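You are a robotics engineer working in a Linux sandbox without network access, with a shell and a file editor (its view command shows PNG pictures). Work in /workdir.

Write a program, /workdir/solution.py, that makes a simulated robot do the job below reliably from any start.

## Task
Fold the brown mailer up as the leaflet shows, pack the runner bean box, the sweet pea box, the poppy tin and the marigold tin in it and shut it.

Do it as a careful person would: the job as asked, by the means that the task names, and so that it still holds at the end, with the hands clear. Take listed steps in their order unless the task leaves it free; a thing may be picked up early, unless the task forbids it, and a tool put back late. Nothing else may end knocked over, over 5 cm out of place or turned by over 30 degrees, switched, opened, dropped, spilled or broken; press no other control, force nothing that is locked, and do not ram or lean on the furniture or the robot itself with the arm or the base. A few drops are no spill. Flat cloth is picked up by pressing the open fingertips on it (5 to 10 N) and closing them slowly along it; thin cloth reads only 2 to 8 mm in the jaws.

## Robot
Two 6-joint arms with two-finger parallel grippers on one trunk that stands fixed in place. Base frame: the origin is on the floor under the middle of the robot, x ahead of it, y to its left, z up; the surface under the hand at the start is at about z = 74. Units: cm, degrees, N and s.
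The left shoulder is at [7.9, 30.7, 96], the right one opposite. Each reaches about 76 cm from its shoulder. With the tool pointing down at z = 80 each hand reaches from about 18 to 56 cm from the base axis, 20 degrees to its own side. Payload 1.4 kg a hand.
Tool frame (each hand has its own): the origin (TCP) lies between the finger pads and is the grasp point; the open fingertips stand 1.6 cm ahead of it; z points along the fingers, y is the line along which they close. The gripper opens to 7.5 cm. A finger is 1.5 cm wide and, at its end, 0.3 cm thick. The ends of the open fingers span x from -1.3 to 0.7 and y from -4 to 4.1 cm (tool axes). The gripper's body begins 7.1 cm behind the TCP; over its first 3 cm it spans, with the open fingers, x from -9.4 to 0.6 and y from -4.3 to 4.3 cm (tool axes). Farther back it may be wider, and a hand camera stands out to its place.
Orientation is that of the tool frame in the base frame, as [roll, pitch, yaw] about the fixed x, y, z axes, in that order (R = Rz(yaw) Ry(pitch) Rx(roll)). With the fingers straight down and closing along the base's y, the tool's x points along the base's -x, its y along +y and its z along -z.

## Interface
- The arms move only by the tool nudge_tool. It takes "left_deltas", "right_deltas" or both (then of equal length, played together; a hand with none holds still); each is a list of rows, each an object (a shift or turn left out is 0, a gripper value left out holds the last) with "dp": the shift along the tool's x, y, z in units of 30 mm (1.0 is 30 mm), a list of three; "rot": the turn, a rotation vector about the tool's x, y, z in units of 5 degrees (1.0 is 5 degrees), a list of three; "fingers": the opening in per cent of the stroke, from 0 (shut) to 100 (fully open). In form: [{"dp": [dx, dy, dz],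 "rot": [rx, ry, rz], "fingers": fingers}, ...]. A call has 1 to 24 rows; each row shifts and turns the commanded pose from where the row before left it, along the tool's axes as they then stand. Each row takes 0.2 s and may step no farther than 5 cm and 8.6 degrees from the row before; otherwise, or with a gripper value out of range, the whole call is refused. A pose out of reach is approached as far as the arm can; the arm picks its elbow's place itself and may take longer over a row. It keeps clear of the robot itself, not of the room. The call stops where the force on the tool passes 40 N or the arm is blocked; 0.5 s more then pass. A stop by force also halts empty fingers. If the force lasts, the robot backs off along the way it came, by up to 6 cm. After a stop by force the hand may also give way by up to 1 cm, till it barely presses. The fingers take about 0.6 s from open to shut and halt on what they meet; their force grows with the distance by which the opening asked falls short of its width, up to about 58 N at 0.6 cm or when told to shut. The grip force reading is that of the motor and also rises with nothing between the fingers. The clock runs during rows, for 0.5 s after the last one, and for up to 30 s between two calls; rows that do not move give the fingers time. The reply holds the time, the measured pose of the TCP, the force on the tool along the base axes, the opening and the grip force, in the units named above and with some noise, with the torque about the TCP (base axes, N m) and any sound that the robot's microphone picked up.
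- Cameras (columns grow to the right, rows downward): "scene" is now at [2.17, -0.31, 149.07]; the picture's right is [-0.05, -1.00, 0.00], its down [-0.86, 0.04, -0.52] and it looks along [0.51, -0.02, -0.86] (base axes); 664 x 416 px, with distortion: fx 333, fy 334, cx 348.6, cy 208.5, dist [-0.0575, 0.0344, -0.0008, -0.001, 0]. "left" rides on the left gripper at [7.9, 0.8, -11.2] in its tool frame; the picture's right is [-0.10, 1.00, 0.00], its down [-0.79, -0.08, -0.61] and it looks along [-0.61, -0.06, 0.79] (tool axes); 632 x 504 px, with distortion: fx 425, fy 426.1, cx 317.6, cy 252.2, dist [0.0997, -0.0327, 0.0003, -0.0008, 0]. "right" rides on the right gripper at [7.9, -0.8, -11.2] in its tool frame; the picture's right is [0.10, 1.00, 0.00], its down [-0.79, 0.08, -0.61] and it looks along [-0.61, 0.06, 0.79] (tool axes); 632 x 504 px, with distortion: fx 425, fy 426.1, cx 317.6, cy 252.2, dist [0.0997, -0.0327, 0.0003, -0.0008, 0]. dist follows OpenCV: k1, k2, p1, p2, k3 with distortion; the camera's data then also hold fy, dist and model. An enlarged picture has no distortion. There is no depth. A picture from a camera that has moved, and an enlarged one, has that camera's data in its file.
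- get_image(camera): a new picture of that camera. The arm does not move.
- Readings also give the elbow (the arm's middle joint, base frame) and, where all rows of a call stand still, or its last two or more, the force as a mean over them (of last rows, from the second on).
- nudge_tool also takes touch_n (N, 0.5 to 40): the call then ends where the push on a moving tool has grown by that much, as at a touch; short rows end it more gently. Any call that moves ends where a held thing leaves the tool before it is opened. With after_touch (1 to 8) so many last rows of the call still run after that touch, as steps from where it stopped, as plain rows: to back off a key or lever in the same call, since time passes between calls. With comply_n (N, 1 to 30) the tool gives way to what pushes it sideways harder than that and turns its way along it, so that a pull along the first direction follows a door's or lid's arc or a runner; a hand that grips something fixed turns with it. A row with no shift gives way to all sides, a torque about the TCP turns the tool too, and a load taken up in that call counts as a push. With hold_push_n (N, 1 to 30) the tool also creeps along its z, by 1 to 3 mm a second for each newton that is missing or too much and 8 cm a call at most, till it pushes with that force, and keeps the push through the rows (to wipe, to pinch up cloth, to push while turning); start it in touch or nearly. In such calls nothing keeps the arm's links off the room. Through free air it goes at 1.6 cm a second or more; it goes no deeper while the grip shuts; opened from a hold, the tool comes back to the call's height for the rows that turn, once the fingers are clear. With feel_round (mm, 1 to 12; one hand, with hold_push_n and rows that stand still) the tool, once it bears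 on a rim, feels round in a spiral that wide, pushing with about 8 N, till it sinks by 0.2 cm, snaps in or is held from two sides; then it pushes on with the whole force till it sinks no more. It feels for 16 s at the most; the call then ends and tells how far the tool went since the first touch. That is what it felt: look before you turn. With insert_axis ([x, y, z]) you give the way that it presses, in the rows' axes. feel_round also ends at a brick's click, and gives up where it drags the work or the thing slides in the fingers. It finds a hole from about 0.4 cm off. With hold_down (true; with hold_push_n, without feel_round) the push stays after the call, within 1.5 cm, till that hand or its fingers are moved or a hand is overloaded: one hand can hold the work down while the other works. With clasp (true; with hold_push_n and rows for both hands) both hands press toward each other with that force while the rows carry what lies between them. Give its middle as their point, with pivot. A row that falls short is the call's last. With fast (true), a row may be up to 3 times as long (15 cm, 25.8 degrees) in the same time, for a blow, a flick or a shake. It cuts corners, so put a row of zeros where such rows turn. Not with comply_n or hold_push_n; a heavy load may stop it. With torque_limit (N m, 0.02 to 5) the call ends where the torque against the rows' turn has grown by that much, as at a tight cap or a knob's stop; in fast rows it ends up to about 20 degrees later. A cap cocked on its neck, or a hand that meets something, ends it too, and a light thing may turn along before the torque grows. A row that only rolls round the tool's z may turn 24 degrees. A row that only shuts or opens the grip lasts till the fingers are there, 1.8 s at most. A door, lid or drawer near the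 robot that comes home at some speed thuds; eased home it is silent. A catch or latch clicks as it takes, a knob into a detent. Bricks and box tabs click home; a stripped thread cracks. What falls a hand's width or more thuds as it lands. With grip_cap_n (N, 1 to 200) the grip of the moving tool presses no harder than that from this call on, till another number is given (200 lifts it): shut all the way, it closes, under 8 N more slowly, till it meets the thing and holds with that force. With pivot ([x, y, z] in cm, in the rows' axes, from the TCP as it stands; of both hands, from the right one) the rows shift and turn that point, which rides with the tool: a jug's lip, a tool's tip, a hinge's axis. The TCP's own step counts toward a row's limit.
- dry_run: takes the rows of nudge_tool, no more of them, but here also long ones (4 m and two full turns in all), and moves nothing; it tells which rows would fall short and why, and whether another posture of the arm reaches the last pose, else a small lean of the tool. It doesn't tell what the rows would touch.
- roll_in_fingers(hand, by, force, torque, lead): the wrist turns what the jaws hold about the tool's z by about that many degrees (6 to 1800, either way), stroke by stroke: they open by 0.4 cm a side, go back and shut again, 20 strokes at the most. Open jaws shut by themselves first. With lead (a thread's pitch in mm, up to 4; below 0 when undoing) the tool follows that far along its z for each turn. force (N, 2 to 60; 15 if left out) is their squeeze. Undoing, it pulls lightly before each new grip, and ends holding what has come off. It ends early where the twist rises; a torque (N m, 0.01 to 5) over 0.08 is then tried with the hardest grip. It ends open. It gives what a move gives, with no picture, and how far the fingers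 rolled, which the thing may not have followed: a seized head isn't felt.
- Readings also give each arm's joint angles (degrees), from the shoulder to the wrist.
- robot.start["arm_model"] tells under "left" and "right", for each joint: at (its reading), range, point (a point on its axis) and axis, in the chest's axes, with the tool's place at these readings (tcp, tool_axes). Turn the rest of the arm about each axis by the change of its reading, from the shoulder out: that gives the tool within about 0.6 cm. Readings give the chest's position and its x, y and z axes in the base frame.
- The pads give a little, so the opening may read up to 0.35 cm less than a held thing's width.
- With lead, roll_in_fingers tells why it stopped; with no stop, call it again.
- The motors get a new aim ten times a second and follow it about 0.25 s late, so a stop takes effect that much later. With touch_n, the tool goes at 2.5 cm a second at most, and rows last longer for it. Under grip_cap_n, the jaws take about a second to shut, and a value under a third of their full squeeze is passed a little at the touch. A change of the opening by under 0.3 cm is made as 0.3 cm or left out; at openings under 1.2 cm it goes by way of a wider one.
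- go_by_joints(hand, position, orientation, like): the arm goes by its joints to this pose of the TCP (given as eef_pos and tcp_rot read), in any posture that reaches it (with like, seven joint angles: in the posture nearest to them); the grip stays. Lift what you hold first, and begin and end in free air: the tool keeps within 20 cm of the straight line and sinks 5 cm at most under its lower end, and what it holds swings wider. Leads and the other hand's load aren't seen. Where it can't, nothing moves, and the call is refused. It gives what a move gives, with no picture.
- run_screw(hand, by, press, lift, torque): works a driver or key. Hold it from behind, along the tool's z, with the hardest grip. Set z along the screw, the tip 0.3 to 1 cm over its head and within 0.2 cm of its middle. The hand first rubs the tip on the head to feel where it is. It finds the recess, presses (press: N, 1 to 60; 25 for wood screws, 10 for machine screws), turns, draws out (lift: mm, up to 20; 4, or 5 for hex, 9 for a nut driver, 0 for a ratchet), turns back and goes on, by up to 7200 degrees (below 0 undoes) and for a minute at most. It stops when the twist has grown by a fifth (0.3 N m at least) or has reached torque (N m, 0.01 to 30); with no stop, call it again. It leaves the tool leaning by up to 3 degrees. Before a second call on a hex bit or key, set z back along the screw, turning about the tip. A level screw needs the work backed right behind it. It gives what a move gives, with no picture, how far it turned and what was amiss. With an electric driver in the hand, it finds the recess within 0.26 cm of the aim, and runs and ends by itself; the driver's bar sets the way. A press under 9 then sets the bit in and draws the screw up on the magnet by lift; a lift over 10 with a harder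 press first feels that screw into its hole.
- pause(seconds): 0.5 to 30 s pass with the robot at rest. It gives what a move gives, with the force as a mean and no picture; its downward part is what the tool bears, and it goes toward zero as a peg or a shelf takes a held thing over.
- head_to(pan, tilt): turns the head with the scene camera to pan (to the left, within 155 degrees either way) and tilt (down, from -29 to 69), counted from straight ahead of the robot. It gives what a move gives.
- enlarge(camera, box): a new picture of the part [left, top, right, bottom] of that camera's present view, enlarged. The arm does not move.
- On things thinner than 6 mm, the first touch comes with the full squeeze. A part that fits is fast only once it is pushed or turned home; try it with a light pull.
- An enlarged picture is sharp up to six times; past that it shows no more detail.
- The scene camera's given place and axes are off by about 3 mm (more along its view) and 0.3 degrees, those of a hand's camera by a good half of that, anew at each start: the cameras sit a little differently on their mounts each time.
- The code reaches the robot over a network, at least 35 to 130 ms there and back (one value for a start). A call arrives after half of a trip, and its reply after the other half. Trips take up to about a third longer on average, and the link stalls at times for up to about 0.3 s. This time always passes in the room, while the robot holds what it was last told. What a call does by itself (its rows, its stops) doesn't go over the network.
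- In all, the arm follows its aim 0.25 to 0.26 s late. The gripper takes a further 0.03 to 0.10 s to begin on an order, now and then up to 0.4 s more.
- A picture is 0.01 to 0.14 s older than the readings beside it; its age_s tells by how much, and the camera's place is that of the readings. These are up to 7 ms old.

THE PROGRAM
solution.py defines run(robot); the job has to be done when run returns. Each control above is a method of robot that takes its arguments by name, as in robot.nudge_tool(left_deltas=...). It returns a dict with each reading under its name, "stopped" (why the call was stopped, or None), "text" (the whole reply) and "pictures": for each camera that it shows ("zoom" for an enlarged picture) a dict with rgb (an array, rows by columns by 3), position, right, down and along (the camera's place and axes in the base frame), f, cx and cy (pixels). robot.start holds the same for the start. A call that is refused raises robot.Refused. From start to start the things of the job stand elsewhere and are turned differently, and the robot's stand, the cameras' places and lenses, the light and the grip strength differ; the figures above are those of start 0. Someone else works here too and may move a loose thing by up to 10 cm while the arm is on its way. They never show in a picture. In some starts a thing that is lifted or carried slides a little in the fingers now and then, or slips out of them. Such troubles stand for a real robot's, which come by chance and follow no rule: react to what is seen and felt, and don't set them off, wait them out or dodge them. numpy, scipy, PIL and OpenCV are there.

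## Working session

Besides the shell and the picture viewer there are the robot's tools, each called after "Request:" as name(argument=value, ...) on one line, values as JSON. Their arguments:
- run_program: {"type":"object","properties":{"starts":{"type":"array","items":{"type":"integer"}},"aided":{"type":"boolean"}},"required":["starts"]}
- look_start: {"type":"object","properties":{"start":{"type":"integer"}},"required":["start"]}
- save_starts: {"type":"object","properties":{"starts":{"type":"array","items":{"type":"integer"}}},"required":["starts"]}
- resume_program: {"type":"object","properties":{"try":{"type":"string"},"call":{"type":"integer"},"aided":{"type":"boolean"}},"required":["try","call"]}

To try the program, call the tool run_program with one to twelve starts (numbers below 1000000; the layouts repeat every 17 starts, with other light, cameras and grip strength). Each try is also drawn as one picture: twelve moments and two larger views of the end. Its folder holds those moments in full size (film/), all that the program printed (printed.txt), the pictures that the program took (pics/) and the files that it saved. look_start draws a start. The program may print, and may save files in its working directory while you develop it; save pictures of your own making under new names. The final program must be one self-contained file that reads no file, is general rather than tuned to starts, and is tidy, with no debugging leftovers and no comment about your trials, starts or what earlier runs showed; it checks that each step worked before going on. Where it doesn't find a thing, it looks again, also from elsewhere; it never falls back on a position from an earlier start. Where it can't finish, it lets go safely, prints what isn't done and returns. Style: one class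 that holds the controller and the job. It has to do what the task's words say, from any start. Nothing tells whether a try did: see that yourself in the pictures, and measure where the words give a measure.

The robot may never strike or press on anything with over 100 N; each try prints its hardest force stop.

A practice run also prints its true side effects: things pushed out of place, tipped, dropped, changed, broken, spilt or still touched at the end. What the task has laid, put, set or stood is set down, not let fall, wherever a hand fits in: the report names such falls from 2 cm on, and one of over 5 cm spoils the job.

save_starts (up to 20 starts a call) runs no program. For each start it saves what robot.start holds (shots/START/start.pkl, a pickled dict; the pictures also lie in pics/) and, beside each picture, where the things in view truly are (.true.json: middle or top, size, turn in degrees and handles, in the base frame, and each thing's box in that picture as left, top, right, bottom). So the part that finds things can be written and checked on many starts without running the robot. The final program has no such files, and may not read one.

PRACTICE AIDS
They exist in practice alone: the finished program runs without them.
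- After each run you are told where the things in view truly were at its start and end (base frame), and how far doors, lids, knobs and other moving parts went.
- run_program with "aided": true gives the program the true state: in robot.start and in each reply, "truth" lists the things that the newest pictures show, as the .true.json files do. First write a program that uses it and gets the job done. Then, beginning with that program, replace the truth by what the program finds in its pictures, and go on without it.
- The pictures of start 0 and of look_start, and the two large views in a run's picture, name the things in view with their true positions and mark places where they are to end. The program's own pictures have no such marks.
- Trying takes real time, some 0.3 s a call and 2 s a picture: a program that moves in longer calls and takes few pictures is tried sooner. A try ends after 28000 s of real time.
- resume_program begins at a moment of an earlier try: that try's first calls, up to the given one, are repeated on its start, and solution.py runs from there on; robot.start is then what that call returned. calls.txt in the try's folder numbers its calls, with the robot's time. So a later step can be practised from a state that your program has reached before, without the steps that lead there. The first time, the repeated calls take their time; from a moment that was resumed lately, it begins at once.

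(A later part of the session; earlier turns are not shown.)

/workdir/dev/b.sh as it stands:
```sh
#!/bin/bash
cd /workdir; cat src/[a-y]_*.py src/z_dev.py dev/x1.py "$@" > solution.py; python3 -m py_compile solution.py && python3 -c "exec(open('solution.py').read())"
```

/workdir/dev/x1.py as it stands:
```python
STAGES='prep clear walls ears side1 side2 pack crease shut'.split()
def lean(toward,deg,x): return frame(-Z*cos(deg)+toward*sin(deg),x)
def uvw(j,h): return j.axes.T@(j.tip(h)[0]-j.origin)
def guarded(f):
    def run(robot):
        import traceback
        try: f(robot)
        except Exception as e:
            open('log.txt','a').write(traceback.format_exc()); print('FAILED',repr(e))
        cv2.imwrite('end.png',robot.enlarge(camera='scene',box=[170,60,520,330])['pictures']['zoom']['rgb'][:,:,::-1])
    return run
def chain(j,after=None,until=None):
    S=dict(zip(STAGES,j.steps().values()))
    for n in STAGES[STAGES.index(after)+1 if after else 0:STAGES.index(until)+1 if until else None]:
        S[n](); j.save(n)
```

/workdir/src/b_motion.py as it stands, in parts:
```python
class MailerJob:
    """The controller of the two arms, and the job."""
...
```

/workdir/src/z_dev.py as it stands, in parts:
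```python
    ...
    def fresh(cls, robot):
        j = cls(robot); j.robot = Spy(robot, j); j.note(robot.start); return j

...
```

Request:
run_program(starts=[112,113,114,115,116,117,118,123,128,130])

```text
start 112: the program ran to its end; ended at 994 s after 404 calls; force stops 0; side effects: none; picture: runs/095_start112/film.png
truly, at the start (base frame, cm): brown mailer middle [45.4, 3.2, 74.1], turned 100.0 degrees; runner bean box middle [41.2, 34.9, 75.0], turned 108.0 degrees; brown mailer inside top [45.0, 3.1, 74.3], turned 100.0 degrees; sweet pea box middle [55.4, 42.5, 74.9], turned -108.0 degrees; poppy tin middle [33.5, -25.6, 74.8], turned -87.0 degrees; marigold tin middle [54.7, -25.0, 74.8], turned 164.0 degrees; brown mailer left lid wing middle [30.5, -10.6, 74.1], turned to 0.0 degrees (shut 90.0, open 0.0); brown mailer left back ear middle [39.1, -10.3, 74.1], turned to 0.0 degrees (shut 90.0, open 0.0); brown mailer lid middle [28.7, 0.3, 74.1], turned to -0.0 degrees (shut 90.0, open 0.0); brown mailer back wall middle [36.9, 1.7, 74.1], turned to -0.0 degrees (shut 90.0, open 0.0); brown mailer left outer wall middle [47.6, -9.6, 74.1], turned to -0.0 degrees (shut 90.0, open 0.0); brown mailer tuck flap middle [20.8, -1.0, 74.1], turned to -0.0 degrees (shut 90.0, open 0.0); brown mailer left wall top middle [48.1, -12.8, 74.1], turned to 0.0 degrees (shut 90.0, open 0.0); brown mailer left inner wall middle [48.6, -16.0, 74.1], turned to 0.0 degrees (shut 90.0, open 0.0); brown mailer right back ear middle [35.0, 13.8, 74.1], turned to 0.0 degrees (shut 90.0, open 0.0); brown mailer right lid wing middle [26.7, 11.2, 74.1], turned to 0.0 degrees (shut 90.0, open 0.0)
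truly, at the end (base frame, cm): brown mailer middle [39.4, 3.2, 74.1], turned -92.0 degrees; sweet pea box middle [39.5, 0.2, 75.2], turned 176.0 degrees; brown mailer left wall top middle [39.8, 13.0, 80.0], turned to 83.3 degrees (shut 90.0, open 0.0); brown mailer left front ear middle [36.6, 13.1, 77.0], turned to 89.5 degrees (shut 90.0, open 0.0); brown mailer left outer wall middle [39.8, 13.3, 77.1], turned to 89.6 degrees (shut 90.0, open 0.0); brown mailer left inner wall middle [39.8, 12.6, 77.2], turned to 96.0 degrees (shut 90.0, open 0.0); brown mailer left lid wing middle [39.8, 11.8, 77.6], turned to 98.7 degrees (shut 90.0, open 0.0)
truly, parts that move: brown mailer left lid wing turns from 90 (shut) to 0 (open) degrees: 0 at the start, 0 to 165 on the way, 98.7 at the end; brown mailer left back ear turns from 90 (shut) to 0 (open) degrees: 0 at the start, -0.9 to 149.8 on the way, 89.5 at the end; brown mailer lid turns from 90 (shut) to 0 (open) degrees: -0 at the start, -6.6 to 91.2 on the way, 91.2 at the end; brown mailer back wall turns from 90 (shut) to 0 (open) degrees: -0 at the start, -0 to 142.8 on the way, 91.2 at the end; brown mailer left outer wall turns from 90 (shut) to 0 (open) degrees: -0 at the start, -0 to 90.4 on the way, 89.6 at the end; brown mailer tuck flap turns from 90 (shut) to 0 (open) degrees: -0 at the start, -0 to 116.4 on the way, 88.4 at the end; brown mailer left wall top turns from 90 (shut) to 0 (open) degrees: 0 at the start, 0 to 99 on the way, 83.3 at the end; brown mailer left inner wall turns from 90 (shut) to 0 (open) degrees: 0 at the start, 0 to 106.2 on the way, 96 at the end
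The mailer is folded, packed and shut.

start 113: the program ran to its end; ended at 1029 s after 419 calls; force stops 0; side effects: none; picture: runs/095_start113/film.png
truly, at the start (base frame, cm): brown mailer middle [55.2, -15.1, 74.1], turned 109.0 degrees; brown mailer inside top [54.8, -15.3, 74.3], turned 109.0 degrees; sweet pea box middle [40.6, 11.4, 74.9], turned 163.0 degrees; poppy tin middle [64.3, -47.7, 74.8], turned 128.0 degrees; marigold tin middle [50.9, -40.0, 74.8], turned -94.0 degrees; brown mailer right lid wing middle [35.4, -10.3, 74.1], turned to 0.0 degrees (shut 90.0, open 0.0); brown mailer right back ear middle [43.2, -6.3, 74.1], turned to 0.0 degrees (shut 90.0, open 0.0); brown mailer right inner wall middle [48.8, 3.2, 74.1], turned to 0.0 degrees (shut 90.0, open 0.0); brown mailer right wall top middle [49.8, 0.2, 74.1], turned to 0.0 degrees (shut 90.0, open 0.0); brown mailer right outer wall middle [50.9, -2.9, 74.1], turned to -0.0 degrees (shut 90.0, open 0.0); brown mailer lid middle [39.1, -20.7, 74.1], turned to -0.0 degrees (shut 90.0, open 0.0); brown mailer tuck flap middle [31.6, -23.3, 74.1], turned to -0.0 degrees (shut 90.0, open 0.0); brown mailer back wall middle [47.1, -17.9, 74.1], turned to -0.0 degrees (shut 90.0, open 0.0); brown mailer right front ear middle [59.1, -0.8, 74.1], turned to -0.0 degrees (shut 90.0, open 0.0); brown mailer left lid wing middle [42.7, -31.2, 74.1], turned to 0.0 degrees (shut 90.0, open 0.0); brown mailer front wall middle [63.2, -12.3, 74.1], turned to 0.0 degrees (shut 90.0, open 0.0)
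truly, at the end (base frame, cm): brown mailer middle [41.3, -3.6, 74.1], turned -90.0 degrees; sweet pea box middle [41.3, -6.7, 75.2], turned 179.0 degrees; brown mailer right wall top middle [41.4, -13.4, 80.0], turned to 82.6 degrees (shut 90.0, open 0.0); brown mailer right front ear middle [38.2, -13.4, 76.9], turned to 89.5 degrees (shut 90.0, open 0.0); brown mailer right outer wall middle [41.4, -13.7, 77.1], turned to 89.6 degrees (shut 90.0, open 0.0); brown mailer right inner wall middle [41.4, -13.0, 77.2], turned to 96.6 degrees (shut 90.0, open 0.0); brown mailer right lid wing middle [41.5, -12.4, 77.6], turned to 95.8 degrees (shut 90.0, open 0.0); drain plate middle [49.0, 76.5, 74.9], turned -90.0 degrees
truly, parts that move: brown mailer right lid wing turns from 90 (shut) to 0 (open) degrees: 0 at the start, 0 to 164.5 on the way, 95.8 at the end; brown mailer right back ear turns from 90 (shut) to 0 (open) degrees: 0 at the start, -22.4 to 145.6 on the way, 89.5 at the end; brown mailer right inner wall turns from 90 (shut) to 0 (open) degrees: 0 at the start, 0 to 111.1 on the way, 96.6 at the end; brown mailer right wall top turns from 90 (shut) to 0 (open) degrees: 0 at the start, 0 to 97.9 on the way, 82.6 at the end; brown mailer right outer wall turns from 90 (shut) to 0 (open) degrees: -0 at the start, -0 to 90.5 on the way, 89.6 at the end; brown mailer lid turns from 90 (shut) to 0 (open) degrees: -0 at the start, -7 to 91.5 on the way, 91.5 at the end; brown mailer tuck flap turns from 90 (shut) to 0 (open) degrees: -0 at the start, -0 to 116.4 on the way, 88 at the end; brown mailer back wall turns from 90 (shut) to 0 (open) degrees: -0 at the start, -0 to 145.7 on the way, 90.9 at the end
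The mailer is folded, packed and shut.

start 114: the program ran to its end; ended at 1010 s after 417 calls; force stops 0; side effects: none; picture: runs/095_start114/film.png
truly, at the start (base frame, cm): brown mailer middle [40.6, 2.8, 74.1], turned -98.0 degrees; runner bean box middle [59.9, 25.6, 75.0], turned 107.0 degrees; brown mailer inside top [41.0, 2.8, 74.3], turned -98.0 degrees; sweet pea box middle [39.5, 33.7, 74.9], turned 64.0 degrees; poppy tin middle [44.2, -25.5, 74.8], turned -159.0 degrees; marigold tin middle [57.8, -24.0, 74.8], turned -19.0 degrees; brown mailer left front ear middle [34.0, 16.1, 74.1], turned to -0.0 degrees (shut 90.0, open 0.0); brown mailer front wall middle [32.1, 4.0, 74.1], turned to 0.0 degrees (shut 90.0, open 0.0); brown mailer left outer wall middle [42.4, 15.7, 74.1], turned to -0.0 degrees (shut 90.0, open 0.0); brown mailer left wall top middle [42.9, 18.9, 74.1], turned to 0.0 degrees (shut 90.0, open 0.0); brown mailer left inner wall middle [43.3, 22.1, 74.1], turned to 0.0 degrees (shut 90.0, open 0.0); brown mailer left back ear middle [50.6, 13.8, 74.1], turned to 0.0 degrees (shut 90.0, open 0.0); brown mailer right front ear middle [30.5, -8.1, 74.1], turned to -0.0 degrees (shut 90.0, open 0.0); brown mailer back wall middle [49.1, 1.6, 74.1], turned to -0.0 degrees (shut 90.0, open 0.0); brown mailer right outer wall middle [38.7, -10.0, 74.1], turned to -0.0 degrees (shut 90.0, open 0.0); brown mailer right wall top middle [38.3, -13.2, 74.1], turned to 0.0 degrees (shut 90.0, open 0.0)
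truly, at the end (base frame, cm): brown mailer middle [40.2, 4.2, 74.1], turned -93.0 degrees; sweet pea box middle [40.1, 1.2, 75.2], turned -5.0 degrees; brown mailer left wall top middle [40.7, 13.9, 80.0], turned to 82.7 degrees (shut 90.0, open 0.0); brown mailer left front ear middle [37.5, 14.1, 76.9], turned to 89.5 degrees (shut 90.0, open 0.0); brown mailer left outer wall middle [40.7, 14.3, 77.1], turned to 89.6 degrees (shut 90.0, open 0.0); brown mailer left inner wall middle [40.6, 13.6, 77.2], turned to 96.5 degrees (shut 90.0, open 0.0); brown mailer left lid wing middle [40.7, 12.8, 77.6], turned to 98.2 degrees (shut 90.0, open 0.0)
truly, parts that move: brown mailer left front ear turns from 90 (shut) to 0 (open) degrees: -0 at the start, -14.6 to 167.7 on the way, 89.5 at the end; brown mailer front wall turns from 90 (shut) to 0 (open) degrees: 0 at the start, 0 to 143.6 on the way, 89.5 at the end; brown mailer left outer wall turns from 90 (shut) to 0 (open) degrees: -0 at the start, -0 to 90.5 on the way, 89.6 at the end; brown mailer left wall top turns from 90 (shut) to 0 (open) degrees: 0 at the start, 0 to 99 on the way, 82.7 at the end; brown mailer left inner wall turns from 90 (shut) to 0 (open) degrees: 0 at the start, 0 to 105.9 on the way, 96.5 at the end; brown mailer left back ear turns from 90 (shut) to 0 (open) degrees: 0 at the start, -8 to 156.6 on the way, 89.5 at the end; brown mailer right front ear turns from 90 (shut) to 0 (open) degrees: -0 at the start, -16.1 to 161.7 on the way, 89.5 at the end; brown mailer back wall turns from 90 (shut) to 0 (open) degrees: -0 at the start, -0 to 144.6 on the way, 90.9 at the end
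The mailer is folded, packed and shut.

start 115: the program ran to its end; ended at 374 s after 186 calls; force stops 0; side effects: none; picture: runs/095_start115/film.png
truly, at the start (base frame, cm): brown mailer middle [27.0, 11.5, 74.1], turned -123.0 degrees; runner bean box middle [42.6, 44.3, 75.0], turned -136.0 degrees; brown mailer inside top [27.3, 11.3, 74.3], turned -123.0 degrees; sweet pea box middle [31.2, 42.4, 74.9], turned -174.0 degrees; poppy tin middle [41.3, -24.1, 74.8], turned -62.0 degrees; marigold tin middle [23.2, -31.4, 74.8], turned -159.0 degrees; brown mailer left outer wall middle [34.1, 22.4, 74.1], turned to -0.0 degrees (shut 90.0, open 0.0); brown mailer left wall top middle [35.8, 25.1, 74.1], turned to 0.0 degrees (shut 90.0, open 0.0); brown mailer left front ear middle [26.6, 26.4, 74.1], turned to -0.0 degrees (shut 90.0, open 0.0); brown mailer left inner wall middle [37.6, 27.8, 74.1], turned to 0.0 degrees (shut 90.0, open 0.0); brown mailer left back ear middle [40.7, 17.2, 74.1], turned to 0.0 degrees (shut 90.0, open 0.0); brown mailer front wall middle [19.8, 16.2, 74.1], turned to 0.0 degrees (shut 90.0, open 0.0); brown mailer back wall middle [34.2, 6.8, 74.1], turned to -0.0 degrees (shut 90.0, open 0.0); brown mailer left lid wing middle [47.3, 11.5, 74.1], turned to 0.0 degrees (shut 90.0, open 0.0); brown mailer lid middle [41.2, 2.3, 74.1], turned to -0.0 degrees (shut 90.0, open 0.0); brown mailer right outer wall middle [19.9, 0.6, 74.1], turned to -0.0 degrees (shut 90.0, open 0.0)
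truly, at the end (base frame, cm): brown mailer middle [35.0, 6.4, 74.1], turned -87.0 degrees; runner bean box middle [42.6, 44.3, 75.0], turned -136.0 degrees; brown mailer inside top [35.4, 6.4, 74.3], turned -87.0 degrees; sweet pea box middle [34.3, 54.6, 74.9], turned -139.0 degrees; poppy tin middle [51.8, -38.9, 74.8], turned -12.0 degrees; marigold tin middle [38.0, -42.9, 74.8], turned -143.0 degrees; brown mailer left inner wall middle [34.1, 25.8, 74.2], turned to 0.0 degrees (shut 90.0, open 0.0); brown mailer left wall top middle [34.2, 22.6, 74.2], turned to -0.0 degrees (shut 90.0, open 0.0); brown mailer left lid wing middle [41.7, 17.8, 85.4], turned to 0.1 degrees (shut 90.0, open 0.0); brown mailer left front ear middle [28.0, 18.3, 76.8], turned to -0.9 degrees (shut 90.0, open 0.0); brown mailer left outer wall middle [34.4, 19.3, 74.2], turned to 0.0 degrees (shut 90.0, open 0.0); brown mailer left back ear middle [40.9, 18.8, 76.8], turned to -9.8 degrees (shut 90.0, open 0.0); brown mailer right inner wall middle [35.9, -13.0, 74.2], turned to -0.1 degrees (shut 90.0, open 0.0); brown mailer tuck flap middle [43.3, 6.7, 93.3], turned to 1.2 degrees (shut 90.0, open 0.0); brown mailer right wall top middle [35.7, -9.9, 74.2], turned to -0.1 degrees (shut 90.0, open 0.0); brown mailer lid middle [42.2, 6.7, 85.3], turned to 0.7 degrees (shut 90.0, open 0.0)
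truly, parts that move: brown mailer left outer wall turns from 90 (shut) to 0 (open) degrees: -0 at the start, -0 to 2.7 on the way, 0 at the end; brown mailer left wall top turns from 90 (shut) to 0 (open) degrees: 0 at the start, 0 to 0 on the way, -0 at the end; brown mailer left front ear turns from 90 (shut) to 0 (open) degrees: -0 at the start, -8.9 to 0.1 on the way, -0.9 at the end; brown mailer left inner wall turns from 90 (shut) to 0 (open) degrees: 0 at the start, 0 to 0 on the way, 0 at the end; brown mailer left back ear turns from 90 (shut) to 0 (open) degrees: 0 at the start, -22.5 to 0.1 on the way, -9.8 at the end; brown mailer front wall turns from 90 (shut) to 0 (open) degrees: 0 at the start, 0 to 140.6 on the way, 74.6 at the end; brown mailer back wall turns from 90 (shut) to 0 (open) degrees: -0 at the start, -0 to 145.7 on the way, 81.5 at the end; brown mailer left lid wing turns from 90 (shut) to 0 (open) degrees: 0 at the start, 0 to 0.1 on the way, 0.1 at the end
Looking again: a move was cut short.
Looking again: a move was cut short.
Looking again: a move was cut short.
Looking again: a move was cut short.
Stopped, as the card does not stay as it should. Not done: folding the ears in; locking the right side; locking the left side; packing the seeds; bending the wings and the flap in; shutting the lid.

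start 116: the program ran to its end; ended at 971 s after 399 calls; force stops 1, the hardest at 40 N; side effects: none; picture: runs/095_start116/film.png
truly, at the start (base frame, cm): brown mailer middle [41.6, -19.6, 74.1], turned 13.0 degrees; runner bean box middle [59.2, 8.7, 75.0], turned -46.0 degrees; brown mailer inside top [41.5, -19.2, 74.3], turned 13.0 degrees; sweet pea box middle [47.4, 26.3, 74.9], turned 68.0 degrees; poppy tin middle [43.5, -49.5, 74.8], turned 111.0 degrees; marigold tin middle [37.0, -38.8, 74.8], turned -14.0 degrees; brown mailer left front ear middle [31.5, -30.5, 74.1], turned to -0.0 degrees (shut 90.0, open 0.0); brown mailer front wall middle [43.5, -27.9, 74.1], turned to 0.0 degrees (shut 90.0, open 0.0); brown mailer left outer wall middle [28.9, -22.5, 74.1], turned to -0.0 degrees (shut 90.0, open 0.0); brown mailer left wall top middle [25.8, -23.2, 74.1], turned to -0.0 degrees (shut 90.0, open 0.0); brown mailer left inner wall middle [22.7, -23.9, 74.1], turned to -0.0 degrees (shut 90.0, open 0.0); brown mailer left back ear middle [27.8, -14.1, 74.1], turned to 0.0 degrees (shut 90.0, open 0.0); brown mailer right front ear middle [55.4, -25.2, 74.1], turned to -0.0 degrees (shut 90.0, open 0.0); brown mailer back wall middle [39.7, -11.3, 74.1], turned to -0.0 degrees (shut 90.0, open 0.0); brown mailer right outer wall middle [54.3, -16.8, 74.1], turned to -0.0 degrees (shut 90.0, open 0.0); brown mailer right wall top middle [57.5, -16.1, 74.1], turned to 0.0 degrees (shut 90.0, open 0.0)
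truly, at the end (base frame, cm): brown mailer middle [40.8, -4.8, 74.1], turned -87.0 degrees; sweet pea box middle [41.3, -7.8, 75.2], turned 2.0 degrees; brown mailer right wall top middle [41.4, -14.5, 80.0], turned to 83.1 degrees (shut 90.0, open 0.0); brown mailer right front ear middle [38.2, -14.7, 76.9], turned to 89.5 degrees (shut 90.0, open 0.0); brown mailer right outer wall middle [41.4, -14.9, 77.1], turned to 89.6 degrees (shut 90.0, open 0.0); drain plate middle [39.0, 76.5, 74.9], turned -90.0 degrees; brown mailer right inner wall middle [41.3, -14.1, 77.2], turned to 96.2 degrees (shut 90.0, open 0.0); brown mailer right lid wing middle [41.3, -13.3, 77.6], turned to 99.8 degrees (shut 90.0, open 0.0)
truly, parts that move: brown mailer left front ear turns from 90 (shut) to 0 (open) degrees: -0 at the start, -14.5 to 172 on the way, 89.5 at the end; brown mailer front wall turns from 90 (shut) to 0 (open) degrees: 0 at the start, 0 to 143.2 on the way, 89.3 at the end; brown mailer left outer wall turns from 90 (shut) to 0 (open) degrees: -0 at the start, -0 to 90.5 on the way, 89.5 at the end; brown mailer left wall top turns from 90 (shut) to 0 (open) degrees: -0 at the start, -0 to 99 on the way, 83.4 at the end; brown mailer left inner wall turns from 90 (shut) to 0 (open) degrees: -0 at the start, -0 to 105.1 on the way, 95.9 at the end; brown mailer left back ear turns from 90 (shut) to 0 (open) degrees: 0 at the start, -21 to 154.9 on the way, 89.5 at the end; brown mailer right front ear turns from 90 (shut) to 0 (open) degrees: -0 at the start, -11.9 to 167.5 on the way, 89.5 at the end; brown mailer back wall turns from 90 (shut) to 0 (open) degrees: -0 at the start, -0 to 145.2 on the way, 91.1 at the end
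Looking again: a move was cut short.
The mailer is folded, packed and shut.

start 117: the program ran to its end; ended at 962 s after 384 calls; force stops 0; side effects: none; picture: runs/095_start117/film.png
truly, at the start (base frame, cm): brown mailer middle [40.2, 15.1, 74.1], turned 88.0 degrees; runner bean box middle [34.6, 54.4, 75.0], turned -53.0 degrees; brown mailer inside top [39.8, 15.2, 74.3], turned 88.0 degrees; sweet pea box middle [27.8, 43.8, 74.9], turned 92.0 degrees; poppy tin middle [30.3, -23.5, 74.8], turned -115.0 degrees; marigold tin middle [57.7, -15.3, 74.8], turned 98.0 degrees; brown mailer left back ear middle [31.5, 3.2, 74.1], turned to 0.0 degrees (shut 90.0, open 0.0); brown mailer left lid wing middle [22.9, 4.6, 74.1], turned to 0.0 degrees (shut 90.0, open 0.0); brown mailer left inner wall middle [39.7, -4.3, 74.1], turned to 0.0 degrees (shut 90.0, open 0.0); brown mailer left wall top middle [39.8, -1.1, 74.1], turned to 0.0 degrees (shut 90.0, open 0.0); brown mailer left outer wall middle [39.9, 2.2, 74.1], turned to -0.0 degrees (shut 90.0, open 0.0); brown mailer right back ear middle [32.2, 27.6, 74.1], turned to 0.0 degrees (shut 90.0, open 0.0); brown mailer right outer wall middle [40.6, 28.1, 74.1], turned to -0.0 degrees (shut 90.0, open 0.0); brown mailer right wall top middle [40.7, 31.4, 74.1], turned to 0.0 degrees (shut 90.0, open 0.0); brown mailer right lid wing middle [23.5, 26.7, 74.1], turned to 0.0 degrees (shut 90.0, open 0.0); brown mailer right inner wall middle [40.8, 34.6, 74.1], turned to 0.0 degrees (shut 90.0, open 0.0)
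truly, at the end (base frame, cm): brown mailer middle [41.2, 3.3, 74.1], turned -94.0 degrees; sweet pea box middle [41.0, 0.3, 75.2], turned -5.0 degrees; brown mailer left wall top middle [41.8, 13.1, 80.0], turned to 83.3 degrees (shut 90.0, open 0.0); brown mailer left front ear middle [38.6, 13.3, 77.0], turned to 89.5 degrees (shut 90.0, open 0.0); brown mailer left outer wall middle [41.8, 13.4, 77.1], turned to 89.6 degrees (shut 90.0, open 0.0); brown mailer left inner wall middle [41.8, 12.7, 77.2], turned to 95.9 degrees (shut 90.0, open 0.0); brown mailer left lid wing middle [41.7, 12.0, 77.6], turned to 97.2 degrees (shut 90.0, open 0.0)
truly, parts that move: brown mailer left back ear turns from 90 (shut) to 0 (open) degrees: 0 at the start, -15.2 to 145.1 on the way, 89.5 at the end; brown mailer left lid wing turns from 90 (shut) to 0 (open) degrees: 0 at the start, 0 to 165.9 on the way, 97.2 at the end; brown mailer left inner wall turns from 90 (shut) to 0 (open) degrees: 0 at the start, 0 to 103 on the way, 95.9 at the end; brown mailer left wall top turns from 90 (shut) to 0 (open) degrees: 0 at the start, 0 to 99 on the way, 83.3 at the end; brown mailer left outer wall turns from 90 (shut) to 0 (open) degrees: -0 at the start, -0 to 90.4 on the way, 89.6 at the end; brown mailer right back ear turns from 90 (shut) to 0 (open) degrees: 0 at the start, -2.1 to 156.8 on the way, 89.5 at the end; brown mailer right outer wall turns from 90 (shut) to 0 (open) degrees: -0 at the start, -0 to 90.7 on the way, 89.6 at the end; brown mailer right wall top turns from 90 (shut) to 0 (open) degrees: 0 at the start, 0 to 97.6 on the way, 83 at the end
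The mailer is folded, packed and shut.

start 118: the program ran to its end; ended at 970 s after 406 calls; force stops 0; side effects: none; picture: runs/095_start118/film.png
truly, at the start (base frame, cm): brown mailer middle [41.5, 8.9, 74.1], turned 59.0 degrees; runner bean box middle [64.0, 35.4, 75.0], turned 46.0 degrees; brown mailer inside top [41.1, 9.1, 74.3], turned 59.0 degrees; sweet pea box middle [45.1, 36.9, 74.9], turned -119.0 degrees; poppy tin middle [53.7, -19.9, 74.8], turned -43.0 degrees; marigold tin middle [32.1, -18.4, 74.8], turned 1.0 degrees; brown mailer left back ear middle [28.0, 2.6, 74.1], turned to 0.0 degrees (shut 90.0, open 0.0); brown mailer left inner wall middle [31.6, -7.8, 74.1], turned to 0.0 degrees (shut 90.0, open 0.0); brown mailer left wall top middle [33.2, -5.1, 74.1], turned to 0.0 degrees (shut 90.0, open 0.0); brown mailer right lid wing middle [32.4, 27.1, 74.1], turned to 0.0 degrees (shut 90.0, open 0.0); brown mailer right back ear middle [40.4, 23.7, 74.1], turned to 0.0 degrees (shut 90.0, open 0.0); brown mailer back wall middle [34.1, 13.2, 74.1], turned to -0.0 degrees (shut 90.0, open 0.0); brown mailer left outer wall middle [34.9, -2.3, 74.1], turned to -0.0 degrees (shut 90.0, open 0.0); brown mailer lid middle [26.9, 17.5, 74.1], turned to -0.0 degrees (shut 90.0, open 0.0); brown mailer left lid wing middle [21.2, 8.0, 74.1], turned to 0.0 degrees (shut 90.0, open 0.0); brown mailer right outer wall middle [48.1, 20.1, 74.1], turned to -0.0 degrees (shut 90.0, open 0.0)
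truly, at the end (base frame, cm): brown mailer middle [39.9, 3.7, 74.1], turned -90.0 degrees; sweet pea box middle [40.1, 0.9, 75.2], turned 177.0 degrees; brown mailer left wall top middle [40.0, 13.5, 80.0], turned to 83.4 degrees (shut 90.0, open 0.0); brown mailer left front ear middle [36.8, 13.5, 77.0], turned to 89.5 degrees (shut 90.0, open 0.0); brown mailer left outer wall middle [40.0, 13.8, 77.1], turned to 89.6 degrees (shut 90.0, open 0.0); brown mailer left inner wall middle [40.0, 13.1, 77.2], turned to 95.8 degrees (shut 90.0, open 0.0); brown mailer left lid wing middle [40.0, 12.3, 77.6], turned to 99.5 degrees (shut 90.0, open 0.0)
truly, parts that move: brown mailer left back ear turns from 90 (shut) to 0 (open) degrees: 0 at the start, -13.8 to 157.7 on the way, 89.5 at the end; brown mailer left inner wall turns from 90 (shut) to 0 (open) degrees: 0 at the start, -1.5 to 106.2 on the way, 95.8 at the end; brown mailer left wall top turns from 90 (shut) to 0 (open) degrees: 0 at the start, -2.2 to 98.8 on the way, 83.4 at the end; brown mailer right lid wing turns from 90 (shut) to 0 (open) degrees: 0 at the start, 0 to 165.1 on the way, 98.8 at the end; brown mailer right back ear turns from 90 (shut) to 0 (open) degrees: 0 at the start, -0.8 to 156.7 on the way, 89.5 at the end; brown mailer back wall turns from 90 (shut) to 0 (open) degrees: -0 at the start, -0 to 142.6 on the way, 91.3 at the end; brown mailer left outer wall turns from 90 (shut) to 0 (open) degrees: -0 at the start, -0 to 90.5 on the way, 89.6 at the end; brown mailer lid turns from 90 (shut) to 0 (open) degrees: -0 at the start, -6.6 to 91.2 on the way, 91.2 at the end
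The mailer is folded, packed and shut.

start 123: the program ran to its end; ended at 932 s after 381 calls; force stops 0; side effects: none; picture: runs/095_start123/film.png
truly, at the start (base frame, cm): brown mailer middle [41.8, 10.0, 74.1], turned -134.0 degrees; runner bean box middle [48.0, 46.3, 75.0], turned -160.0 degrees; brown mailer inside top [42.1, 9.7, 74.3], turned -134.0 degrees; sweet pea box middle [28.2, 48.2, 74.9], turned -8.0 degrees; poppy tin middle [57.1, -27.7, 74.8], turned -115.0 degrees; marigold tin middle [37.2, -20.2, 74.8], turned -13.0 degrees; brown mailer right inner wall middle [28.4, -4.0, 74.1], turned to 0.0 degrees (shut 90.0, open 0.0); brown mailer right wall top middle [30.6, -1.7, 74.1], turned to 0.0 degrees (shut 90.0, open 0.0); brown mailer right back ear middle [39.4, -4.7, 74.1], turned to 0.0 degrees (shut 90.0, open 0.0); brown mailer right outer wall middle [32.8, 0.6, 74.1], turned to -0.0 degrees (shut 90.0, open 0.0); brown mailer right lid wing middle [46.4, -9.8, 74.1], turned to 0.0 degrees (shut 90.0, open 0.0); brown mailer right front ear middle [27.3, 7.0, 74.1], turned to -0.0 degrees (shut 90.0, open 0.0); brown mailer front wall middle [35.7, 15.9, 74.1], turned to 0.0 degrees (shut 90.0, open 0.0); brown mailer back wall middle [48.0, 4.0, 74.1], turned to -0.0 degrees (shut 90.0, open 0.0); brown mailer left front ear middle [44.2, 24.6, 74.1], turned to -0.0 degrees (shut 90.0, open 0.0); brown mailer lid middle [54.1, -1.8, 74.1], turned to -0.0 degrees (shut 90.0, open 0.0)
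truly, at the end (base frame, cm): brown mailer middle [40.9, 3.6, 74.1], turned -90.0 degrees; sweet pea box middle [41.2, 0.8, 75.2], turned 4.0 degrees; brown mailer left wall top middle [41.0, 13.4, 80.0], turned to 82.7 degrees (shut 90.0, open 0.0); brown mailer left front ear middle [37.8, 13.4, 76.9], turned to 89.5 degrees (shut 90.0, open 0.0); brown mailer left outer wall middle [41.0, 13.7, 77.1], turned to 89.6 degrees (shut 90.0, open 0.0); brown mailer left inner wall middle [41.0, 13.0, 77.2], turned to 96.5 degrees (shut 90.0, open 0.0); brown mailer left lid wing middle [41.0, 12.2, 77.6], turned to 99.5 degrees (shut 90.0, open 0.0)
truly, parts that move: brown mailer right inner wall turns from 90 (shut) to 0 (open) degrees: 0 at the start, -1.5 to 110.8 on the way, 96.1 at the end; brown mailer right wall top turns from 90 (shut) to 0 (open) degrees: 0 at the start, -3.5 to 97.6 on the way, 83.2 at the end; brown mailer right back ear turns from 90 (shut) to 0 (open) degrees: 0 at the start, -20.5 to 153.7 on the way, 89.5 at the end; brown mailer right outer wall turns from 90 (shut) to 0 (open) degrees: -0 at the start, -0 to 90.5 on the way, 89.6 at the end; brown mailer right lid wing turns from 90 (shut) to 0 (open) degrees: 0 at the start, 0 to 164.8 on the way, 98.6 at the end; brown mailer right front ear turns from 90 (shut) to 0 (open) degrees: -0 at the start, -13.2 to 164.3 on the way, 89.5 at the end; brown mailer front wall turns from 90 (shut) to 0 (open) degrees: 0 at the start, 0 to 142.6 on the way, 89.3 at the end; brown mailer back wall turns from 90 (shut) to 0 (open) degrees: -0 at the start, -0 to 145 on the way, 91.1 at the end
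The mailer is folded, packed and shut.

start 128: the program ran to its end; ended at 1014 s after 411 calls; force stops 0; side effects: none; picture: runs/095_start128/film.png
truly, at the start (base frame, cm): brown mailer middle [31.3, -0.2, 74.1], turned -99.0 degrees; runner bean box middle [32.8, 36.5, 75.0], turned 43.0 degrees; brown mailer inside top [31.7, -0.3, 74.3], turned -99.0 degrees; sweet pea box middle [48.8, 18.0, 74.9], turned -130.0 degrees; poppy tin middle [40.0, -32.6, 74.8], turned -169.0 degrees; marigold tin middle [39.7, -22.1, 74.8], turned -69.0 degrees; brown mailer right outer wall middle [29.1, -13.1, 74.1], turned to -0.0 degrees (shut 90.0, open 0.0); brown mailer right back ear middle [37.6, -13.7, 74.1], turned to 0.0 degrees (shut 90.0, open 0.0); brown mailer right wall top middle [28.6, -16.3, 74.1], turned to 0.0 degrees (shut 90.0, open 0.0); brown mailer right inner wall middle [28.1, -19.4, 74.1], turned to 0.0 degrees (shut 90.0, open 0.0); brown mailer right front ear middle [21.0, -10.9, 74.1], turned to -0.0 degrees (shut 90.0, open 0.0); brown mailer back wall middle [39.7, -1.7, 74.1], turned to -0.0 degrees (shut 90.0, open 0.0); brown mailer front wall middle [22.9, 1.2, 74.1], turned to 0.0 degrees (shut 90.0, open 0.0); brown mailer right lid wing middle [46.3, -14.0, 74.1], turned to 0.0 degrees (shut 90.0, open 0.0); brown mailer left outer wall middle [33.4, 12.6, 74.1], turned to -0.0 degrees (shut 90.0, open 0.0); brown mailer left wall top middle [34.0, 15.8, 74.1], turned to 0.0 degrees (shut 90.0, open 0.0)
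truly, at the end (base frame, cm): brown mailer middle [40.9, -1.5, 74.1], turned -91.0 degrees; sweet pea box middle [40.7, -4.4, 75.2], turned 177.0 degrees; brown mailer right wall top middle [40.7, -11.3, 80.0], turned to 82.6 degrees (shut 90.0, open 0.0); brown mailer right front ear middle [37.5, -11.2, 76.9], turned to 89.5 degrees (shut 90.0, open 0.0); brown mailer right outer wall middle [40.6, -11.6, 77.1], turned to 89.6 degrees (shut 90.0, open 0.0); drain plate middle [34.0, 81.5, 74.9], turned -90.0 degrees; brown mailer right inner wall middle [40.7, -10.9, 77.2], turned to 96.6 degrees (shut 90.0, open 0.0); brown mailer right lid wing middle [40.7, -10.1, 77.6], turned to 99.4 degrees (shut 90.0, open 0.0); brown mailer left wall top middle [41.1, 8.3, 80.0], turned to 82.5 degrees (shut 90.0, open 0.0); brown mailer left front ear middle [37.9, 8.3, 76.9], turned to 89.5 degrees (shut 90.0, open 0.0); brown mailer left outer wall middle [41.1, 8.6, 77.1], turned to 89.6 degrees (shut 90.0, open 0.0)
truly, parts that move: brown mailer right outer wall turns from 90 (shut) to 0 (open) degrees: -0 at the start, -0 to 90.5 on the way, 89.6 at the end; brown mailer right back ear turns from 90 (shut) to 0 (open) degrees: 0 at the start, -20.6 to 147.2 on the way, 89.5 at the end; brown mailer right wall top turns from 90 (shut) to 0 (open) degrees: 0 at the start, -0.5 to 98.2 on the way, 82.6 at the end; brown mailer right inner wall turns from 90 (shut) to 0 (open) degrees: 0 at the start, -0.6 to 110 on the way, 96.6 at the end; brown mailer right front ear turns from 90 (shut) to 0 (open) degrees: -0 at the start, -18.1 to 168.1 on the way, 89.5 at the end; brown mailer back wall turns from 90 (shut) to 0 (open) degrees: -0 at the start, -0 to 145 on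 the way, 91.1 at the end; brown mailer front wall turns from 90 (shut) to 0 (open) degrees: 0 at the start, 0 to 144.8 on the way, 89.3 at the end; brown mailer right lid wing turns from 90 (shut) to 0 (open) degrees: 0 at the start, 0 to 166.2 on the way, 99.4 at the end
The mailer is folded, packed and shut.

start 130: the program ran to its end; ended at 1080 s after 421 calls; force stops 0; side effects: none; picture: runs/095_start130/film.png
truly, at the start (base frame, cm): brown mailer middle [55.2, -15.1, 74.1], turned 109.0 degrees; runner bean box middle [73.7, 17.8, 75.0], turned -89.0 degrees; brown mailer inside top [54.8, -15.3, 74.3], turned 109.0 degrees; sweet pea box middle [40.6, 11.4, 74.9], turned 163.0 degrees; poppy tin middle [64.3, -47.7, 74.8], turned 128.0 degrees; marigold tin middle [50.9, -40.0, 74.8], turned -94.0 degrees; brown mailer right lid wing middle [35.4, -10.3, 74.1], turned to 0.0 degrees (shut 90.0, open 0.0); brown mailer right back ear middle [43.2, -6.3, 74.1], turned to 0.0 degrees (shut 90.0, open 0.0); brown mailer right inner wall middle [48.8, 3.2, 74.1], turned to 0.0 degrees (shut 90.0, open 0.0); brown mailer right wall top middle [49.8, 0.2, 74.1], turned to 0.0 degrees (shut 90.0, open 0.0); brown mailer right outer wall middle [50.9, -2.9, 74.1], turned to -0.0 degrees (shut 90.0, open 0.0); brown mailer lid middle [39.1, -20.7, 74.1], turned to -0.0 degrees (shut 90.0, open 0.0); brown mailer tuck flap middle [31.6, -23.3, 74.1], turned to -0.0 degrees (shut 90.0, open 0.0); brown mailer back wall middle [47.1, -17.9, 74.1], turned to -0.0 degrees (shut 90.0, open 0.0); brown mailer right front ear middle [59.1, -0.8, 74.1], turned to -0.0 degrees (shut 90.0, open 0.0); brown mailer left lid wing middle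 [42.7, -31.2, 74.1], turned to 0.0 degrees (shut 90.0, open 0.0)
truly, at the end (base frame, cm): brown mailer middle [41.6, -3.5, 74.1], turned -89.0 degrees; sweet pea box middle [41.8, -6.4, 75.2], turned -180.0 degrees; brown mailer right wall top middle [41.7, -13.3, 80.0], turned to 82.2 degrees (shut 90.0, open 0.0); brown mailer right front ear middle [38.6, -13.3, 76.9], turned to 89.5 degrees (shut 90.0, open 0.0); brown mailer right outer wall middle [41.7, -13.6, 77.1], turned to 89.6 degrees (shut 90.0, open 0.0); brown mailer right inner wall middle [41.7, -12.9, 77.2], turned to 97.0 degrees (shut 90.0, open 0.0); brown mailer right lid wing middle [41.8, -12.1, 77.6], turned to 98.5 degrees (shut 90.0, open 0.0); drain plate middle [49.0, 76.5, 74.9], turned -90.0 degrees
truly, parts that move: brown mailer right lid wing turns from 90 (shut) to 0 (open) degrees: 0 at the start, -0.3 to 164.7 on the way, 98.5 at the end; brown mailer right back ear turns from 90 (shut) to 0 (open) degrees: 0 at the start, -27 to 160 on the way, 89.5 at the end; brown mailer right inner wall turns from 90 (shut) to 0 (open) degrees: 0 at the start, 0 to 109.6 on the way, 97 at the end; brown mailer right wall top turns from 90 (shut) to 0 (open) degrees: 0 at the start, 0 to 90.3 on the way, 82.2 at the end; brown mailer right outer wall turns from 90 (shut) to 0 (open) degrees: -0 at the start, -0 to 90.6 on the way, 89.6 at the end; brown mailer lid turns from 90 (shut) to 0 (open) degrees: -0 at the start, -7.1 to 91.5 on the way, 91.5 at the end; brown mailer tuck flap turns from 90 (shut) to 0 (open) degrees: -0 at the start, -0 to 110.8 on the way, 88 at the end; brown mailer back wall turns from 90 (shut) to 0 (open) degrees: -0 at the start, -0 to 147.3 on the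 way, 90.9 at the end
The mailer is folded, packed and shut.
```

```bash
cd /workdir
awk '{printf "%s:%s:%s ", $1,$2,substr($4,1,5)} $5{printf "[%s] ", $0}' runs/095_start115/calls.txt | cut -c1900-3600; echo; grep -n -v -E "(nudge_tool|enlarge|get_image|pause)$" runs/095_start116/calls.txt runs/095_start115/calls.txt | cut -c1-200
```

```text
0.1:nudge 133:181.2:nudge 134:186.0:nudge 135:187.4:nudge 136:192.2:nudge 137:192.9:nudge 138:215.4:pause 139:238.0:pause 140:241.6:nudge 141:244.2:nudge 142:247.4:nudge 143:247.4:enlar 144:259.8:nudge 145:263.3:nudge 146:268.5:nudge 147:270.0:nudge 148:273.8:nudge 149:273.9:enlar 150:282.6:nudge 151:286.0:nudge 152:288.6:nudge 153:290.1:nudge 154:294.6:nudge 155:294.6:enlar 156:303.8:nudge 157:305.2:nudge 158:306.1:nudge 159:311.6:nudge 160:312.5:nudge 161:313.4:go_by 162:314.2:go_by 163:314.2:enlar 164:323.2:nudge 165:324.6:nudge 166:325.5:nudge 167:329.6:nudge 168:330.4:go_by 169:331.2:go_by 170:331.2:enlar 171:340.1:nudge 172:341.5:nudge 173:342.4:nudge 174:346.7:nudge 175:347.5:go_by 176:348.3:go_by 177:348.3:enlar 178:357.4:nudge 179:358.8:nudge 180:359.7:nudge 181:363.9:nudge 182:364.8:go_by 183:365.6:go_by 184:365.6:enlar 185:372.6:nudge 186:374.2:nudge 

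runs/095_start116/calls.txt:3:3 4.2 s head_to
runs/095_start116/calls.txt:207:207 501.9 s go_by_joints
runs/095_start116/calls.txt:208:208 502.7 s go_by_joints
runs/095_start116/calls.txt:233:233 571.6 s go_by_joints
runs/095_start116/calls.txt:234:234 572.4 s go_by_joints
runs/095_start116/calls.txt:260:260 620.4 s go_by_joints
runs/095_start116/calls.txt:261:261 621.2 s go_by_joints
runs/095_start115/calls.txt:3:3 5.0 s head_to
runs/095_start115/calls.txt:94:94 110.5 s go_by_joints
runs/095_start115/calls.txt:95:95 111.3 s go_by_joints
runs/095_start115/calls.txt:161:161 313.4 s go_by_joints
runs/095_start115/calls.txt:162:162 314.2 s go_by_joints
runs/095_start115/calls.txt:168:168 330.4 s go_by_joints
runs/095_start115/calls.txt:169:169 331.2 s go_by_joints
runs/095_start115/calls.txt:175:175 347.5 s go_by_joints
runs/095_start115/calls.txt:176:176 348.3 s go_by_joints
runs/095_start115/calls.txt:182:182 364.8 s go_by_joints
runs/095_start115/calls.txt:183:183 365.6 s go_by_joints
```

View /workdir/runs/095_start115/film.png

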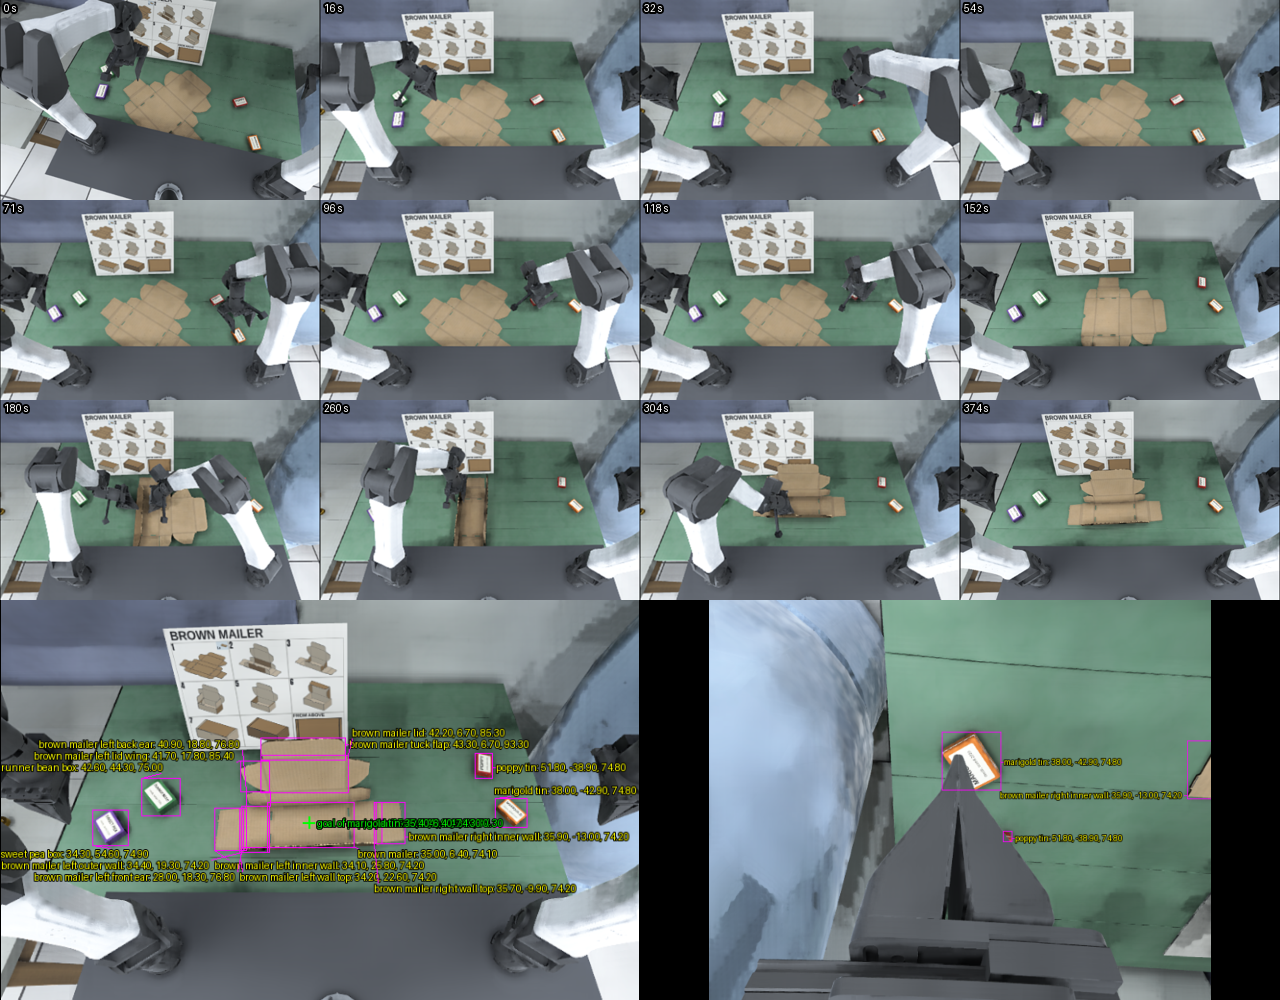

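```bash
cd /workdir; cat > dev/e39.py <<'E'
@guarded
def run(robot):
    chain(MailerJob.fresh(robot),until='side2')
E
dev/b.sh dev/e39.py
```

```text
(no output)
```

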